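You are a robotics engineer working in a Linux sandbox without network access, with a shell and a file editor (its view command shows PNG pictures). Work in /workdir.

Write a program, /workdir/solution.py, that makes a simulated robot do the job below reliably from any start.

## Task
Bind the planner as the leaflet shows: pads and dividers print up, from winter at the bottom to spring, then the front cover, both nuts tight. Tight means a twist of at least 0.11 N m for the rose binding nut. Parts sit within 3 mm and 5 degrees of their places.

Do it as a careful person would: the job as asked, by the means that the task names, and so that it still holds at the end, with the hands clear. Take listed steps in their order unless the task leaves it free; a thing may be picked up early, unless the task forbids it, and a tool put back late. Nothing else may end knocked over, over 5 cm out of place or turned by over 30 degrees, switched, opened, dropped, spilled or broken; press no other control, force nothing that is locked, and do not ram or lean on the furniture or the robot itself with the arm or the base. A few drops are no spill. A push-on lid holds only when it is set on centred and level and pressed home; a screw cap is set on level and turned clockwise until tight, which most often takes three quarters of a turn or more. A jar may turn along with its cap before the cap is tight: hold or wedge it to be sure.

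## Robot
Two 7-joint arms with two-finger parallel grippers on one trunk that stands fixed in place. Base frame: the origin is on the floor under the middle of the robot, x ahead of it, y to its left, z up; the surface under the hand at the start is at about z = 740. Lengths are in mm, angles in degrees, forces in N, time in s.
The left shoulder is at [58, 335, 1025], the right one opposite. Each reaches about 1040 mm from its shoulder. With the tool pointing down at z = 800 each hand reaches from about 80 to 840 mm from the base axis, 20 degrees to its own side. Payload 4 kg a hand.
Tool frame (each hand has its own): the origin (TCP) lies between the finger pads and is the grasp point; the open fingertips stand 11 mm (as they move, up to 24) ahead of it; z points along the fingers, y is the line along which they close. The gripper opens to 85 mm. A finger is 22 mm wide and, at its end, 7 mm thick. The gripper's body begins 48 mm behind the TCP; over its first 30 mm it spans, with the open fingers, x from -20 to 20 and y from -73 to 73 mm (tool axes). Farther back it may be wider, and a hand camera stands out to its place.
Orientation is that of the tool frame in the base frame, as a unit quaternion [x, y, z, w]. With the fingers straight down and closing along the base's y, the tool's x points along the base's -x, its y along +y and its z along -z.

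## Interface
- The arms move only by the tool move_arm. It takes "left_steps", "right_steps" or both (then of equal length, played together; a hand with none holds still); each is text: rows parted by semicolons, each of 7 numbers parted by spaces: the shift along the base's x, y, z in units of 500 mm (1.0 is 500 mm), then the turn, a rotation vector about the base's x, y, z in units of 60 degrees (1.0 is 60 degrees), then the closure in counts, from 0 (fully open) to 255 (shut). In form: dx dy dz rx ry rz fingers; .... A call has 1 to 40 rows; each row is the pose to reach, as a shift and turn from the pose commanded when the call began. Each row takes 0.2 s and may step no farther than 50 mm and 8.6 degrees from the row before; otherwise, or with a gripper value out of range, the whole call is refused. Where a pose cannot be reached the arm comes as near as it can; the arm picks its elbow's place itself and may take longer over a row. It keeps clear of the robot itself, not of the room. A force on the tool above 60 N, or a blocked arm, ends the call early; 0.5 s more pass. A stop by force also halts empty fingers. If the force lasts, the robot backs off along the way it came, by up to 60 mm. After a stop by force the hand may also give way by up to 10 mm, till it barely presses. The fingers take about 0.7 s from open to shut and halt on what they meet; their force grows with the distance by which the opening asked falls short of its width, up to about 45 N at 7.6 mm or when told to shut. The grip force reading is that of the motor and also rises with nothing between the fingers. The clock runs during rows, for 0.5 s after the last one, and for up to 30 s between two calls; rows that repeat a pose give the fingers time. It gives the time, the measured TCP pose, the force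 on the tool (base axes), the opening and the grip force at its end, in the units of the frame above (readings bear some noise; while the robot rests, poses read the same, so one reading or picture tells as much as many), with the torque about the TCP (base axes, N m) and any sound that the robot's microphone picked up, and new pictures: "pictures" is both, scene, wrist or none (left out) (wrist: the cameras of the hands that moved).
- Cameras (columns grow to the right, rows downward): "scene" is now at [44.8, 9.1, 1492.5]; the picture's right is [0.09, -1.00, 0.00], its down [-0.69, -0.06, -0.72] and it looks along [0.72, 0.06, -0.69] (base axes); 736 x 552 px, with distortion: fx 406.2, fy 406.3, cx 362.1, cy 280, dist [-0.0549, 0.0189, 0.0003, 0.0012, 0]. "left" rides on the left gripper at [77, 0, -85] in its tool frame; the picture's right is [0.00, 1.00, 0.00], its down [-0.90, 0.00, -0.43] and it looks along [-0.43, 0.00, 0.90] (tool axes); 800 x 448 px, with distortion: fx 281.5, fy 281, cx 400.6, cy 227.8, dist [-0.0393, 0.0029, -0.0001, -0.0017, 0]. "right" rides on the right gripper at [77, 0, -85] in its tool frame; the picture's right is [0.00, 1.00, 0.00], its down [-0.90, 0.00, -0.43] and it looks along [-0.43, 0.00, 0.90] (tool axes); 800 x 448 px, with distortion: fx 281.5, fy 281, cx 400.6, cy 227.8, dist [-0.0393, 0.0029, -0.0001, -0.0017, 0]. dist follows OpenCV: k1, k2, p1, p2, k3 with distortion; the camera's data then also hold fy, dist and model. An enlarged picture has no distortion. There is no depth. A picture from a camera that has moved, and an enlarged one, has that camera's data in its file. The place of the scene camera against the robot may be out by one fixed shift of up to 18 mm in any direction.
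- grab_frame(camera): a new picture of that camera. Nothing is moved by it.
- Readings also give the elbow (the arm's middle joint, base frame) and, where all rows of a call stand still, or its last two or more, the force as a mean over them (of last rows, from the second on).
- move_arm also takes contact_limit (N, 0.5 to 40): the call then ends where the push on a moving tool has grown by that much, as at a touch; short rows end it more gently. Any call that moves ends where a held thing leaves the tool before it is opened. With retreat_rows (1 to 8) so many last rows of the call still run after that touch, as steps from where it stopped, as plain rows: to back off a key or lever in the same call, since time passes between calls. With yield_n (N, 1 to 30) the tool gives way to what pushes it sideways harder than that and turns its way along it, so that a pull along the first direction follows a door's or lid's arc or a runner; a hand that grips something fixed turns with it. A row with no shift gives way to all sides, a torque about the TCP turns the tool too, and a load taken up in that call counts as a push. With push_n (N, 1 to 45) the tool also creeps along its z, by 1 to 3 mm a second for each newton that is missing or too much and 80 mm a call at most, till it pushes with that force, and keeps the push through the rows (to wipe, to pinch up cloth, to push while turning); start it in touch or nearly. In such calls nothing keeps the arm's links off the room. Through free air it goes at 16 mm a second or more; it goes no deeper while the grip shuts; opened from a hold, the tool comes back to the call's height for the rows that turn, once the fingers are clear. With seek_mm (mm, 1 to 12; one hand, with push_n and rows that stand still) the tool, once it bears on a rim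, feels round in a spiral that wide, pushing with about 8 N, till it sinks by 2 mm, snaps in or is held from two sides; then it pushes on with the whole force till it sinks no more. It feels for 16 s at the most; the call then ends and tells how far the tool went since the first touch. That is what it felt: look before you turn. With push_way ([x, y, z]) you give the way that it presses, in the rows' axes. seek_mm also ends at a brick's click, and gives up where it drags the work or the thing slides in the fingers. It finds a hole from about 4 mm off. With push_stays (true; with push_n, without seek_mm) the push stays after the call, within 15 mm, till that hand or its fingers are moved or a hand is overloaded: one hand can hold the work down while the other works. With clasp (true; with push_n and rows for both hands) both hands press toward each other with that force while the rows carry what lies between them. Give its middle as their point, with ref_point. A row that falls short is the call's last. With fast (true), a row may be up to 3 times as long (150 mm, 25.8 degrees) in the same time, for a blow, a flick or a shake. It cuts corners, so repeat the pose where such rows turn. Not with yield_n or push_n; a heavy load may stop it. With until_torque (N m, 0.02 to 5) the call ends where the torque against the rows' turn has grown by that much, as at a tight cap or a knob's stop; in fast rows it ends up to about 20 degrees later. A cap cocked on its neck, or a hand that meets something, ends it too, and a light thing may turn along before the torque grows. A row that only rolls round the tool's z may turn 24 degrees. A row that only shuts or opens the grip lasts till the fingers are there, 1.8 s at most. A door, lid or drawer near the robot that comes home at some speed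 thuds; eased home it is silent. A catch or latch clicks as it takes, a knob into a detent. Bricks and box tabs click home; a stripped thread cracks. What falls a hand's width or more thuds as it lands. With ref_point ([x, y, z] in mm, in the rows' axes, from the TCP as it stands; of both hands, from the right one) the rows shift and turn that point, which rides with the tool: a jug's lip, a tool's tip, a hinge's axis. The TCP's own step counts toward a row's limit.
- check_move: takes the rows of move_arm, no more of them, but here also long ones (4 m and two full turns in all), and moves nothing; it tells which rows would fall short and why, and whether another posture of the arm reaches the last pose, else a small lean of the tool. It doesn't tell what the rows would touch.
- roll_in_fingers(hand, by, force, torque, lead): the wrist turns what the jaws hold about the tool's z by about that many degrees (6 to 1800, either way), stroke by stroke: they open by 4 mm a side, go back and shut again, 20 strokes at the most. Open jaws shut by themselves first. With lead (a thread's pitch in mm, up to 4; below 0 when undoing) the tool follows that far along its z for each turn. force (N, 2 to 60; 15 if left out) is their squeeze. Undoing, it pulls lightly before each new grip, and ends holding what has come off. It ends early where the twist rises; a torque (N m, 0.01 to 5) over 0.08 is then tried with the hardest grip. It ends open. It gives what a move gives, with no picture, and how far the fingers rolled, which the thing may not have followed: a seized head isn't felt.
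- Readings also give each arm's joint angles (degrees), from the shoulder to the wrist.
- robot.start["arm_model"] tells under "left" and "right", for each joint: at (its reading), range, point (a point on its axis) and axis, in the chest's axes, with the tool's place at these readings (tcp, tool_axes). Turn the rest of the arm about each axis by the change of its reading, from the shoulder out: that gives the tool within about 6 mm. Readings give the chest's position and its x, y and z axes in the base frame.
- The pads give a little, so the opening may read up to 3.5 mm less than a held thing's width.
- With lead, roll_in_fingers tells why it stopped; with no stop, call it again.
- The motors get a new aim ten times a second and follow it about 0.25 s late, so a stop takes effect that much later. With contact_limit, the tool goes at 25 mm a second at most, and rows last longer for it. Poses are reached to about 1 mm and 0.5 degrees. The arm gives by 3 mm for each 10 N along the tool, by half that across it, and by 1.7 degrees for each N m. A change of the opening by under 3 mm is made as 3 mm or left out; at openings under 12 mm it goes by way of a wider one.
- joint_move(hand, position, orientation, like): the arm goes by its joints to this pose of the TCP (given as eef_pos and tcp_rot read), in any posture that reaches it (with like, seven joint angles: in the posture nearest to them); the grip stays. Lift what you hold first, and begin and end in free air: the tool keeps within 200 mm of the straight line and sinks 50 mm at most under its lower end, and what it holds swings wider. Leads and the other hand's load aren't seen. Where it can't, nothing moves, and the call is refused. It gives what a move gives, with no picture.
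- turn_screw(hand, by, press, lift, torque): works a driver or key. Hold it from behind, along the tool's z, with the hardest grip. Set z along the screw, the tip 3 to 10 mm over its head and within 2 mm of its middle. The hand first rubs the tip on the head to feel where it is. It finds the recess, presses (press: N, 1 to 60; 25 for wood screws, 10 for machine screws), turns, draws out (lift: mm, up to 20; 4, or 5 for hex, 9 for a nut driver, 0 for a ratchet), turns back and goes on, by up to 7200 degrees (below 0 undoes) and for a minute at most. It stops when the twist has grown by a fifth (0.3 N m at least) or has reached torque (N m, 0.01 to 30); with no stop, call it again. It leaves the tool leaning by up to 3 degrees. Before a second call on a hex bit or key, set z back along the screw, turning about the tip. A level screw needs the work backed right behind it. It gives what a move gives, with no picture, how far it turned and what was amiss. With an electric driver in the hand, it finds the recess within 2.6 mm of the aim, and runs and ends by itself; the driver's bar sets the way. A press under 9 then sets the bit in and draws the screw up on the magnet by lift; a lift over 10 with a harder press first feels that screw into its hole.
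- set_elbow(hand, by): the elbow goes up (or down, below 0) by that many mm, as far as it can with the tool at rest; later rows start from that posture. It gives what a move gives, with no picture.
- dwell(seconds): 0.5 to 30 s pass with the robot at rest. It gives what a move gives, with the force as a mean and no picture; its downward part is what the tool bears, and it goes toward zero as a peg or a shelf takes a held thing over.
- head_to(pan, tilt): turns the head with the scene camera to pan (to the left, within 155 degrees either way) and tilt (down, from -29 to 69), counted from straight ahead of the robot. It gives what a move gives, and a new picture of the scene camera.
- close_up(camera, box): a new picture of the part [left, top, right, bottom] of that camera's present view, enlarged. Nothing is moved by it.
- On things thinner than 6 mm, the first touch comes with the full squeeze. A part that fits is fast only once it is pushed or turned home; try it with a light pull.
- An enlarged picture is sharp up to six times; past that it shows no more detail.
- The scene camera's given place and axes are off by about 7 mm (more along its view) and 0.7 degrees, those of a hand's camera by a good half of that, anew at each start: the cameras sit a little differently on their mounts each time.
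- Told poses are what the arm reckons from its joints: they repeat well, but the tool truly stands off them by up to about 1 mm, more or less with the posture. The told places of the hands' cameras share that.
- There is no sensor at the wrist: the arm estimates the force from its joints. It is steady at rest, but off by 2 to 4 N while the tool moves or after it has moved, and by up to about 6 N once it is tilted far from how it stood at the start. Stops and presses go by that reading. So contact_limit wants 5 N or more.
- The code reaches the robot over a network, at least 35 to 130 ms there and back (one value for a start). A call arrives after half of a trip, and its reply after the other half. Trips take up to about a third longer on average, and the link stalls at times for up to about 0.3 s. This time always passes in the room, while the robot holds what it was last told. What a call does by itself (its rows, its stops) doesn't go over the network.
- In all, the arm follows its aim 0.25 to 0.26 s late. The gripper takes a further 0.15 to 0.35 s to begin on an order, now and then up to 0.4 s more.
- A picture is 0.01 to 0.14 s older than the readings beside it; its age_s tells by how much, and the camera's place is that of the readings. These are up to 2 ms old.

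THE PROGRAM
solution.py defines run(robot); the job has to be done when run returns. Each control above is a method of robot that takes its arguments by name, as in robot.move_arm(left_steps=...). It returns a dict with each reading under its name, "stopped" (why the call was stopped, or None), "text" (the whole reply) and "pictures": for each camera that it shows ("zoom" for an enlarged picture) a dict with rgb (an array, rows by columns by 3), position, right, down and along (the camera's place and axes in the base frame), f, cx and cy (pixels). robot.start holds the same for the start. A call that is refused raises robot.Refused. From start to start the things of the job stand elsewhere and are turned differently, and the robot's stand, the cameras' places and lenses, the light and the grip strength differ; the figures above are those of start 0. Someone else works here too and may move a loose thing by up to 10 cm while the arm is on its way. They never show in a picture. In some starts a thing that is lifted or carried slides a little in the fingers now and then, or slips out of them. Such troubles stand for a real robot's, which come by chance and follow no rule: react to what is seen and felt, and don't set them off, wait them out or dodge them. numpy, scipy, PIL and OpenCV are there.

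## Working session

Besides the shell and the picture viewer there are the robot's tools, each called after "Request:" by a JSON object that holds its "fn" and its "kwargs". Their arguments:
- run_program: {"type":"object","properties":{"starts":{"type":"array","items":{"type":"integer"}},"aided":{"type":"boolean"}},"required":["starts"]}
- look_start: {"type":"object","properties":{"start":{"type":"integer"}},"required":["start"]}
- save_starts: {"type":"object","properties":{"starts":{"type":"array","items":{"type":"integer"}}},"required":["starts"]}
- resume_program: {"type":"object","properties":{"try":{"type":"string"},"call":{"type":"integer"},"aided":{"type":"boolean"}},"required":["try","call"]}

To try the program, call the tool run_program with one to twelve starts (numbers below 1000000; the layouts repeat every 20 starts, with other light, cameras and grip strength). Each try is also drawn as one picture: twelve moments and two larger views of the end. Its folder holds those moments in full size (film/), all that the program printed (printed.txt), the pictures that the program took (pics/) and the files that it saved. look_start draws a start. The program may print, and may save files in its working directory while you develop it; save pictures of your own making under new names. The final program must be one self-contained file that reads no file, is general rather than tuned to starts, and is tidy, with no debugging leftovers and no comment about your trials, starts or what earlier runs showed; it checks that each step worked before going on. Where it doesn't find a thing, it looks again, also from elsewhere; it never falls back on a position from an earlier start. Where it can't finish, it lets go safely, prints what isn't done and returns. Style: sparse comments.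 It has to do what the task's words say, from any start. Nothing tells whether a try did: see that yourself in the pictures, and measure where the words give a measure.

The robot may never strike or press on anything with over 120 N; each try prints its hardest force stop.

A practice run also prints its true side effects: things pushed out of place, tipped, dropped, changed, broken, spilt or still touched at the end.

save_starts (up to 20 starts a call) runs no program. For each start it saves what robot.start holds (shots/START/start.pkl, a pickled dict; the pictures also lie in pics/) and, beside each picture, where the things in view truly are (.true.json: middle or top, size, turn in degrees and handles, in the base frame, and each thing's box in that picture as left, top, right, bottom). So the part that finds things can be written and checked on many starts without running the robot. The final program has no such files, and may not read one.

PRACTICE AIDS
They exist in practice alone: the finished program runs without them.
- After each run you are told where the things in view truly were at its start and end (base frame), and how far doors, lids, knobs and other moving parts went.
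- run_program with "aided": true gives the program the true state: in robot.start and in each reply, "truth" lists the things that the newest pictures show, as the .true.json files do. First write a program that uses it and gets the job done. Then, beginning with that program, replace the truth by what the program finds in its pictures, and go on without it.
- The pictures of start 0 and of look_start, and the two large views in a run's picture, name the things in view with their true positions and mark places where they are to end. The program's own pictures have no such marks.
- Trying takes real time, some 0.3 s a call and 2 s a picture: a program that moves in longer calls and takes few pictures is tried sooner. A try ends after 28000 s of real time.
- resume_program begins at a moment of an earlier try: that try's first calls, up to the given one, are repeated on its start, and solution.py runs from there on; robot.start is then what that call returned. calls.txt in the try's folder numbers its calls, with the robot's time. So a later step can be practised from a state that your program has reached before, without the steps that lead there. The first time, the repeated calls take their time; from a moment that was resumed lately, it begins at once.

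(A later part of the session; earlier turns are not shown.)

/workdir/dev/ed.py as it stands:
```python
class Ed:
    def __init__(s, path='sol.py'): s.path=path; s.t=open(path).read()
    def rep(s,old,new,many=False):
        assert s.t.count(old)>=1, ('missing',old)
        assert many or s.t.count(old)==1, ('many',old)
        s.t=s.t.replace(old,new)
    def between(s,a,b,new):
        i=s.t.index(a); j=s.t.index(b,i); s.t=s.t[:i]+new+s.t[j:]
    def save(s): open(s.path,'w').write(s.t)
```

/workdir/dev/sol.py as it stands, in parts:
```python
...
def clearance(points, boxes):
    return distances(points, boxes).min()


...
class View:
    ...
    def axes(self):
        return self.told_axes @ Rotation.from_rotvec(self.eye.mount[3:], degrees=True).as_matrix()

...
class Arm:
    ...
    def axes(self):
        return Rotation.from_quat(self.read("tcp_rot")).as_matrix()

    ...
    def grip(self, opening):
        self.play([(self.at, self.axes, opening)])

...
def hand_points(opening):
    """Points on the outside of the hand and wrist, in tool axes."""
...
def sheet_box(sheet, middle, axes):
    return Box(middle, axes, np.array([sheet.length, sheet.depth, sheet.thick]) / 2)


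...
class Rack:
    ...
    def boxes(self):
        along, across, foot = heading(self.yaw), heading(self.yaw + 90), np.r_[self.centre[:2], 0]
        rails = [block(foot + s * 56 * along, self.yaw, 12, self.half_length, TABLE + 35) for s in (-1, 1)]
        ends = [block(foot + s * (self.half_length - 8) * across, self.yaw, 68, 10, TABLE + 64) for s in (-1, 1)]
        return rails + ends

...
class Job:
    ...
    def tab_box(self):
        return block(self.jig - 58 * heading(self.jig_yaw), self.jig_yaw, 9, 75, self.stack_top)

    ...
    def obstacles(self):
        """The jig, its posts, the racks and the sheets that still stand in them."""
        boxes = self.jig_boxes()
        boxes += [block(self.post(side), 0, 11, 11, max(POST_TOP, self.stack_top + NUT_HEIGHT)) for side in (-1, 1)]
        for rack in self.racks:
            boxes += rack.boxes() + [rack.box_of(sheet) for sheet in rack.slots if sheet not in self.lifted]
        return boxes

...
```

```bash
cd /workdir/dev; cat > p5.py <<'E'
from ed import Ed
e=Ed()
e.rep("stances += [(0, dip, 16) for dip in (7, 11, 15)]","stances += [(0, dip, 16) for dip in (7, 11, 15) if axes[2, 2] > 0.9]")
e.rep("point = edge + (3 + shallow - abs(skew) / 9) * normal","point = edge + (3 + shallow * (1 - dip / 30) - abs(skew) / 9) * normal")
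e.rep('''        boxes, options = self.obstacles() + [self.tab_box(), sheet_box(sheet, middle, axes), table], []''',
'''        boxes, options = self.obstacles() + [self.tab_box(), table, sheet_box(sheet, middle, axes)], []''')
e.rep('''            room = clearance(approach[:, None] + hand_points(grip.opening) @ tool.T, boxes)
''','''            closing = np.array([hand_points(grip.opening * share) for share in (1, 0.7, 0.4, 0.1)]) @ tool.T
            room = min(clearance(approach[:, None] + closing[0], boxes), clearance(at + closing, boxes[:-1]))
''')
e.save()
E
python3 p5.py; python3 t10.py; (cat sol.py dbg.py e10.py; echo 'SEED, COUNT, PLAN, LIMIT = 2, 9, {}, 1300; OVER, ROWS, DROPS = 0.5, (0, 7), 6') > ../solution.py
```

```text
0 30 90 None 4.8s
0 30 105 ('right', array([-66.,  45.,  28.]), array([ 0.93,  0.25, -0.26]), 70) 5.0s
0 37 90 ('right', array([-55.,   0.,  29.]), array([ 0.97, -0.  , -0.26]), 70) 4.7s
0 37 105 ('right', array([-58.,  16.,  28.]), array([ 0.93,  0.25, -0.26]), 70) 4.9s
0 45 90 ('right', array([-52.,   0.,  28.]), array([ 0.97, -0.  , -0.26]), 70) 4.6s
0 45 105 ('right', array([-50., -13.,  28.]), array([ 0.93,  0.25, -0.26]), 70) 4.8s
1 30 90 None 4.6s
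1 30 105 ('right', array([-66.,  45.,  28.]), array([ 0.93,  0.25, -0.26]), 78) 4.8s
1 37 90 ('right', array([-52.,   0.,  28.]), array([ 0.97, -0.  , -0.26]), 78) 4.6s
1 37 105 ('right', array([-58.,  16.,  28.]), array([ 0.93,  0.25, -0.26]), 78) 4.8s
1 45 90 ('right', array([-52.,   0.,  28.]), array([ 0.97, -0.  , -0.26]), 78) 4.8s
1 45 105 ('right', array([-50., -13.,  28.]), array([ 0.93,  0.25, -0.26]), 78) 4.9s
2 30 90 None 4.6s
2 30 105 ('right', array([-66.,  45.,  28.]), array([ 0.93,  0.25, -0.26]), 70) 4.8s
2 37 90 ('right', array([-52.,   0.,  28.]), array([ 0.97, -0.  , -0.26]), 70) 4.6s
2 37 105 ('right', array([-58.,  16.,  28.]), array([ 0.93,  0.25, -0.26]), 70) 4.7s
2 45 90 ('right', array([-52.,   0.,  28.]), array([ 0.97, -0.  , -0.26]), 70) 4.5s
2 45 105 ('right', array([-50., -13.,  28.]), array([ 0.93,  0.25, -0.26]), 70) 4.6s
5 30 90 None 4.0s
5 30 105 ('right', array([-66.,  45.,  28.]), array([ 0.93,  0.25, -0.26]), 78) 4.2s
5 37 90 ('right', array([-52.,   0.,  28.]), array([ 0.97, -0.  , -0.26]), 78) 4.0s
5 37 105 ('right', array([-58.,  16.,  28.]), array([ 0.93,  0.25, -0.26]), 78) 4.2s
5 45 90 ('right', array([-55.,   0.,  13.]), array([ 0.99, -0.  , -0.12]), 45) 4.0s
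5 45 105 ('right', array([-50., -13.,  28.]), array([ 0.93,  0.25, -0.26]), 78) 4.2s
6 30 90 None 3.9s
6 30 105 ('right', array([-66.,  45.,  28.]), array([ 0.93,  0.25, -0.26]), 70) 4.1s
6 37 90 ('right', array([-52.,   0.,  28.]), array([ 0.97, -0.  , -0.26]), 70) 3.9s
6 37 105 ('right', array([-58.,  16.,  28.]), array([ 0.93,  0.25, -0.26]), 70) 4.1s
6 45 90 ('right', array([-52.,   0.,  28.]), array([ 0.97, -0.  , -0.26]), 70) 3.9s
6 45 105 ('right', array([-50., -13.,  28.]), array([ 0.93,  0.25, -0.26]), 70) 4.0s
8 30 90 ('right', array([-59.,   0.,  31.]), array([ 0.97, -0.  , -0.26]), 74) 3.5s
8 30 105 ('right', array([-62.,  16.,  30.]), array([ 0.93,  0.25, -0.26]), 74) 3.7s
8 37 90 ('right', array([-56.,   0.,  30.]), array([ 0.97, -0.  , -0.26]), 74) 3.5s
8 37 105 ('right', array([-54., -14.,  30.]), array([ 0.93,  0.25, -0.26]), 74) 3.6s
8 45 90 ('right', array([-56.,   0.,  30.]), array([ 0.97, -0.  , -0.26]), 74) 3.6s
8 45 105 ('right', array([-54., -14.,  30.]), array([ 0.93,  0.25, -0.26]), 74) 3.6s
('left', array([ 3.,  6., 55.]), array([-0.05, -0.11, -0.99]), 18)
('left', array([ 3.,  6., 55.]), array([-0.05, -0.11, -0.99]), 18)
```

Request:
{"fn": "run_program", "kwargs": {"starts": [4,8,10,14,15,17], "aided": true}}

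```text
start 4: the program ran to its end; ended at 1426 s after 812 calls; force stops 0; side effects: none; picture: runs/020_start4/film.png
truly, at the start (base frame, mm): blue page pad middle [751.0, -235.0, 800.0], turned -1.0 degrees; blue tab divider middle [662.0, 300.0, 807.0], turned -169.0 degrees; orange page pad middle [753.0, -155.0, 800.0], turned -1.0 degrees; orange tab divider middle [685.0, 182.0, 807.0], turned -169.0 degrees; yellow page pad middle [751.0, -275.0, 800.0], turned -1.0 degrees; yellow tab divider middle [654.0, 339.0, 807.0], turned -169.0 degrees; green page pad middle [752.0, -195.0, 800.0], turned -1.0 degrees; green tab divider middle [677.0, 221.0, 807.0], turned -169.0 degrees; planner front cover middle [669.0, 261.0, 804.0], turned -169.0 degrees; rose binding nut middle [561.0, 70.0, 746.0], turned -97.0 degrees; rose binding nut middle [567.0, -71.0, 746.0], turned -143.0 degrees; tab rack middle [669.0, 261.0, 771.0], turned -79.0 degrees; planner back cover middle [765.0, 20.0, 796.0], turned -90.0 degrees
truly, at the end (base frame, mm): blue page pad middle [764.0, 19.0, 780.0], turned -89.0 degrees; blue tab divider middle [758.0, 19.0, 784.0], turned -89.0 degrees; orange page pad middle [765.0, 19.0, 787.0], turned -90.0 degrees; orange tab divider middle [758.0, 19.0, 791.0], turned -90.0 degrees; yellow page pad middle [764.0, 20.0, 794.0], turned -90.0 degrees; yellow tab divider middle [757.0, 20.0, 798.0], turned -90.0 degrees; green page pad middle [764.0, 20.0, 801.0], turned -90.0 degrees; green tab divider middle [757.0, 20.0, 805.0], turned -90.0 degrees; planner front cover middle [669.0, 261.0, 804.0], turned -169.0 degrees; rose binding nut middle [556.0, 96.0, 746.0], turned -107.0 degrees; rose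 binding nut middle [572.0, -83.0, 746.0], turned -178.0 degrees; tab rack middle [669.0, 261.0, 771.0], turned -79.0 degrees; pad rack middle [752.0, -215.0, 771.0], turned -91.0 degrees; planner back cover middle [765.0, 20.0, 796.0], turned -90.0 degrees; teal earbud case middle [605.0, 610.0, 752.0], turned -20.0 degrees; orange battery case middle [700.0, 620.0, 750.0], turned -10.0 degrees

start 8: the program ran to its end; ended at 1245 s after 708 calls; force stops 0; side effects: none; picture: runs/020_start8/film.png
truly, at the start (base frame, mm): blue page pad middle [697.0, -253.0, 800.0], turned 31.0 degrees; blue tab divider middle [737.0, 292.0, 807.0], turned -164.0 degrees; orange page pad middle [656.0, -185.0, 800.0], turned 31.0 degrees; orange tab divider middle [769.0, 177.0, 807.0], turned -164.0 degrees; yellow page pad middle [717.0, -288.0, 800.0], turned 31.0 degrees; yellow tab divider middle [726.0, 331.0, 807.0], turned -164.0 degrees; green page pad middle [676.0, -219.0, 800.0], turned 31.0 degrees; green tab divider middle [759.0, 215.0, 807.0], turned -164.0 degrees; planner front cover middle [748.0, 254.0, 804.0], turned -164.0 degrees; rose binding nut middle [579.0, 71.0, 746.0], turned -73.0 degrees; rose binding nut middle [669.0, -6.0, 746.0], turned -86.0 degrees; pad rack middle [686.0, -236.0, 771.0], turned -59.0 degrees; teal earbud case middle [605.0, 560.0, 752.0], turned -20.0 degrees; pink travel mouse middle [620.0, 645.0, 755.0], turned -4.0 degrees; orange battery case middle [700.0, 570.0, 750.0], turned -10.0 degrees; grey action camera middle [732.0, 654.0, 761.0], turned 5.0 degrees
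truly, at the end (base frame, mm): blue page pad middle [764.0, -31.0, 780.0], turned -90.0 degrees; blue tab divider middle [758.0, -31.0, 784.0], turned -90.0 degrees; orange page pad middle [765.0, -31.0, 787.0], turned -90.0 degrees; orange tab divider middle [759.0, -31.0, 791.0], turned -90.0 degrees; yellow page pad middle [764.0, -31.0, 794.0], turned -90.0 degrees; yellow tab divider middle [759.0, -31.0, 798.0], turned -90.0 degrees; green page pad middle [764.0, -30.0, 801.0], turned -90.0 degrees; green tab divider middle [757.0, -31.0, 805.0], turned -90.0 degrees; planner front cover middle [764.0, -31.0, 807.0], turned -90.0 degrees; rose binding nut middle [579.0, 71.0, 746.0], turned -73.0 degrees; rose binding nut middle [669.0, -6.0, 746.0], turned -86.0 degrees; pad rack middle [686.0, -236.0, 771.0], turned -59.0 degrees; tab rack middle [748.0, 254.0, 771.0], turned -74.0 degrees; teal earbud case middle [605.0, 560.0, 752.0], turned -20.0 degrees; planner back cover middle [765.0, -30.0, 796.0], turned -90.0 degrees; orange battery case middle [700.0, 570.0, 750.0], turned -10.0 degrees

start 10: the program ran to its end; ended at 1380 s after 753 calls; force stops 0; side effects: none; picture: runs/020_start10/film.png
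truly, at the start (base frame, mm): blue page pad middle [675.0, -271.0, 800.0], turned -6.0 degrees; blue tab divider middle [730.0, 321.0, 807.0], turned -163.0 degrees; orange page pad middle [683.0, -191.0, 800.0], turned -6.0 degrees; orange tab divider middle [765.0, 206.0, 807.0], turned -163.0 degrees; yellow page pad middle [671.0, -310.0, 800.0], turned -6.0 degrees; yellow tab divider middle [718.0, 359.0, 807.0], turned -163.0 degrees; green page pad middle [679.0, -231.0, 800.0], turned -6.0 degrees; green tab divider middle [753.0, 244.0, 807.0], turned -163.0 degrees; planner front cover middle [742.0, 283.0, 804.0], turned -163.0 degrees; rose binding nut middle [696.0, 19.0, 746.0], turned -104.0 degrees; rose binding nut middle [688.0, -107.0, 746.0], turned -55.0 degrees; teal earbud case middle [655.0, 610.0, 752.0], turned -20.0 degrees; pink travel mouse middle [670.0, 695.0, 755.0], turned -4.0 degrees; orange battery case middle [750.0, 620.0, 750.0], turned -10.0 degrees
truly, at the end (base frame, mm): blue page pad middle [815.0, 19.0, 780.0], turned -90.0 degrees; blue tab divider middle [808.0, 19.0, 784.0], turned -90.0 degrees; orange page pad middle [815.0, 19.0, 787.0], turned -90.0 degrees; orange tab divider middle [808.0, 19.0, 791.0], turned -90.0 degrees; yellow page pad middle [815.0, 20.0, 794.0], turned -90.0 degrees; yellow tab divider middle [786.0, 19.0, 798.0], turned -99.0 degrees; green page pad middle [679.0, -231.0, 800.0], turned -6.0 degrees; green tab divider middle [753.0, 244.0, 807.0], turned -163.0 degrees; planner front cover middle [742.0, 282.0, 804.0], turned -163.0 degrees; rose binding nut middle [719.0, 76.0, 746.0], turned -97.0 degrees; rose binding nut middle [675.0, -128.0, 746.0], turned -30.0 degrees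; pad rack middle [677.0, -251.0, 771.0], turned -96.0 degrees; tab rack middle [742.0, 282.0, 771.0], turned -73.0 degrees; planner back cover middle [815.0, 19.0, 796.0], turned -90.0 degrees; teal earbud case middle [655.0, 610.0, 752.0], turned -20.0 degrees

start 14: the program ran to its end; ended at 251 s after 149 calls; force stops 0; side effects: none; picture: runs/020_start14/film.png
truly, at the start (base frame, mm): blue page pad middle [706.0, -198.0, 800.0], turned -34.0 degrees; blue tab divider middle [680.0, 398.0, 807.0], turned 169.0 degrees; orange page pad middle [751.0, -132.0, 800.0], turned -34.0 degrees; orange tab divider middle [657.0, 280.0, 807.0], turned 169.0 degrees; yellow page pad middle [683.0, -231.0, 800.0], turned -34.0 degrees; yellow tab divider middle [688.0, 437.0, 807.0], turned 169.0 degrees; green page pad middle [728.0, -165.0, 800.0], turned -34.0 degrees; green tab divider middle [664.0, 319.0, 807.0], turned 169.0 degrees; planner front cover middle [672.0, 358.0, 804.0], turned 169.0 degrees; rose binding nut middle [640.0, 144.0, 746.0], turned -101.0 degrees; rose binding nut middle [614.0, 71.0, 746.0], turned -127.0 degrees; pad rack middle [717.0, -181.0, 771.0], turned -124.0 degrees; teal earbud case middle [605.0, 660.0, 752.0], turned -20.0 degrees
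truly, at the end (base frame, mm): blue page pad middle [764.0, 70.0, 780.0], turned -90.0 degrees; blue tab divider middle [659.0, 306.0, 824.0], turned 167.0 degrees; orange page pad middle [751.0, -132.0, 800.0], turned -34.0 degrees; orange tab divider middle [657.0, 280.0, 807.0], turned 168.0 degrees; yellow page pad middle [683.0, -231.0, 800.0], turned -34.0 degrees; yellow tab divider middle [688.0, 437.0, 807.0], turned 169.0 degrees; green page pad middle [728.0, -165.0, 800.0], turned -34.0 degrees; green tab divider middle [665.0, 321.0, 808.0], turned 169.0 degrees; planner front cover middle [672.0, 358.0, 804.0], turned 169.0 degrees; rose binding nut middle [640.0, 144.0, 746.0], turned -101.0 degrees; rose binding nut middle [615.0, 72.0, 746.0], turned -127.0 degrees; tab rack middle [672.0, 358.0, 771.0], turned -101.0 degrees; pad rack middle [717.0, -181.0, 771.0], turned -124.0 degrees; planner back cover middle [765.0, 70.0, 796.0], turned -90.0 degrees

start 15: the program ran to its end; ended at 1109 s after 638 calls; force stops 0; side effects: none; picture: runs/020_start15/film.png
truly, at the start (base frame, mm): blue page pad middle [673.0, -293.0, 800.0], turned -21.0 degrees; blue tab divider middle [697.0, 361.0, 807.0], turned -157.0 degrees; orange page pad middle [702.0, -219.0, 800.0], turned -21.0 degrees; orange tab divider middle [744.0, 251.0, 807.0], turned -157.0 degrees; yellow page pad middle [659.0, -330.0, 800.0], turned -21.0 degrees; yellow tab divider middle [681.0, 398.0, 807.0], turned -157.0 degrees; green page pad middle [688.0, -256.0, 800.0], turned -21.0 degrees; green tab divider middle [728.0, 287.0, 807.0], turned -157.0 degrees; planner front cover middle [713.0, 324.0, 804.0], turned -157.0 degrees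; rose binding nut middle [642.0, 91.0, 746.0], turned -69.0 degrees; rose binding nut middle [584.0, 41.0, 746.0], turned -72.0 degrees; teal earbud case middle [605.0, 610.0, 752.0], turned -20.0 degrees; pad rack middle [681.0, -274.0, 771.0], turned -111.0 degrees; pink travel mouse middle [620.0, 695.0, 755.0], turned -4.0 degrees; orange battery case middle [700.0, 620.0, 750.0], turned -10.0 degrees; grey action camera middle [732.0, 704.0, 761.0], turned 5.0 degrees
truly, at the end (base frame, mm): blue page pad middle [764.0, 19.0, 780.0], turned -90.0 degrees; blue tab divider middle [757.0, 19.0, 784.0], turned -90.0 degrees; orange page pad middle [765.0, 19.0, 787.0], turned -90.0 degrees; orange tab divider middle [758.0, 20.0, 791.0], turned -90.0 degrees; yellow page pad middle [765.0, 19.0, 794.0], turned -90.0 degrees; yellow tab divider middle [757.0, 20.0, 798.0], turned -90.0 degrees; green page pad middle [764.0, 19.0, 801.0], turned -90.0 degrees; green tab divider middle [757.0, 20.0, 805.0], turned -90.0 degrees; planner front cover middle [764.0, 20.0, 807.0], turned -90.0 degrees; rose binding nut middle [642.0, 92.0, 746.0], turned -69.0 degrees; rose binding nut middle [584.0, 41.0, 746.0], turned -72.0 degrees; pad rack middle [680.0, -275.0, 771.0], turned -111.0 degrees; tab rack middle [712.0, 325.0, 771.0], turned -67.0 degrees; planner back cover middle [765.0, 19.0, 796.0], turned -90.0 degrees; teal earbud case middle [605.0, 610.0, 752.0], turned -20.0 degrees; orange battery case middle [700.0, 620.0, 750.0], turned -10.0 degrees

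start 17: the program ran to its end; ended at 1335 s after 758 calls; force stops 0; side effects: none; picture: runs/020_start17/film.png
truly, at the start (base frame, mm): blue page pad middle [704.0, -269.0, 800.0], turned -21.0 degrees; blue tab divider middle [753.0, 387.0, 807.0], turned 178.0 degrees; orange page pad middle [732.0, -194.0, 800.0], turned -21.0 degrees; orange tab divider middle [749.0, 267.0, 807.0], turned 178.0 degrees; yellow page pad middle [690.0, -306.0, 800.0], turned -21.0 degrees; yellow tab divider middle [754.0, 427.0, 807.0], turned 178.0 degrees; green page pad middle [718.0, -231.0, 800.0], turned -21.0 degrees; green tab divider middle [750.0, 307.0, 807.0], turned 178.0 degrees; planner front cover middle [752.0, 347.0, 804.0], turned 178.0 degrees; rose binding nut middle [671.0, 70.0, 746.0], turned -118.0 degrees; rose binding nut middle [598.0, -9.0, 746.0], turned -29.0 degrees; teal earbud case middle [605.0, 610.0, 752.0], turned -20.0 degrees; pink travel mouse middle [620.0, 695.0, 755.0], turned -4.0 degrees; orange battery case middle [700.0, 620.0, 750.0], turned -10.0 degrees; grey action camera middle [732.0, 704.0, 761.0], turned 5.0 degrees
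truly, at the end (base frame, mm): blue page pad middle [764.0, 19.0, 780.0], turned -90.0 degrees; blue tab divider middle [758.0, 19.0, 784.0], turned -90.0 degrees; orange page pad middle [765.0, 19.0, 787.0], turned -89.0 degrees; orange tab divider middle [758.0, 20.0, 791.0], turned -90.0 degrees; yellow page pad middle [764.0, 20.0, 794.0], turned -90.0 degrees; yellow tab divider middle [758.0, 20.0, 798.0], turned -90.0 degrees; green page pad middle [764.0, 20.0, 801.0], turned -90.0 degrees; green tab divider middle [574.0, 84.0, 741.0], turned 166.0 degrees; planner front cover middle [752.0, 347.0, 804.0], turned 178.0 degrees; rose binding nut middle [670.0, 75.0, 746.0], turned -121.0 degrees; rose binding nut middle [569.0, -62.0, 746.0], turned -4.0 degrees; pad rack middle [711.0, -250.0, 771.0], turned -110.0 degrees; tab rack middle [752.0, 347.0, 771.0], turned -92.0 degrees; planner back cover middle [765.0, 20.0, 796.0], turned -90.0 degrees; teal earbud case middle [605.0, 610.0, 752.0], turned -20.0 degrees; orange battery case middle [700.0, 620.0, 750.0], turned -10.0 degrees
```

```bash
cd /workdir; cat dev/brief.sh; ls runs | tail -20; wc -l dev/sol.py; dev/brief.sh runs/020_start14 250
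```

```text
#!/bin/bash
# condensed log
grep -E "^##|Trying|While|STOP|SOUND|REFUSED|Stopped|bound|Traceback|Error|= plan_|= drag_spot|= in_slot|= has_dropped_home True|= find_stray" "$1/printed.txt" | grep -vE "carry_sheet|thread_sheet|## in_slot|## has_drop|## clear_hands|## plan_|## drag_spot|## read_sheet|## lift_sheet|as much as was asked" | sed -E 's/ T\[[^]]*\]//; s/array//g; s/  +/ /g' | cut -c1-${2:-200}
014_start16
014_start18
014_start9
015_start12
016_start11
017_start18
018_start11
018_start18
019_start0
019_start13
019_start19
019_start2
019_start6
019_start7
020_start10
020_start14
020_start15
020_start17
020_start4
020_start8
1658 dev/sol.py
## survey ()
## bind (winter pad)
## DROP winter pad over the posts (np.float64(-4.8), np.float64(3.1), 9)
Trying again: dropped on purpose
## bind (winter pad)
 = in_slot False
 = find_stray (0.96, [716.77 78.73 782.61], [[-0.08 -1. -0. ] [ 1. -0.08 -0.01] [ 0.01 -0. 1. ]])
## located t=118 [716.78 78.75 780.11] tilt 0 yaw 95 nuts [([640., 144., 740.]), ([614.5, 72. , 740. ])] TRUTH [([718.0, 78.0, 782.0], -85.0, 1), ([640.0, 144.0, 746.0], -101.0, 0), ([614.0, 71.0, 746.0], -127.0, 0)]
 = plan_face_grip left at [665.02 74.36 807.83] z [ 0.96 0.08 -0.25] y [0.25 0.02 0.97] open 70 dip 15
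## bind (winter divider)
## DROP winter divider row 3 at [655.52 288.66 994.9 ]
 SOUND heard: thud
Trying again: dropped on purpose
## bind (winter divider)
 = in_slot False
 = find_stray (0.12, [775.86 81.01 813.62], [[ 0.12 -0.28 0.95] [ 0.98 0.21 -0.06] [-0.18 0.94 0.3 ]])
 = find_stray (0.08, [664.44 332.95 829.8 ], [[ 0.98 0.07 0.2 ] [-0.21 0.44 0.87] [-0.03 -0.89 0.45]])
 = find_stray (0.09, [657.86 314.82 813.7 ], [[-0.97 -0.17 -0.18] [ 0.2 -0.16 -0.97] [ 0.14 -0.97 0.19]])
Stopped: the winter divider is not on the table
```

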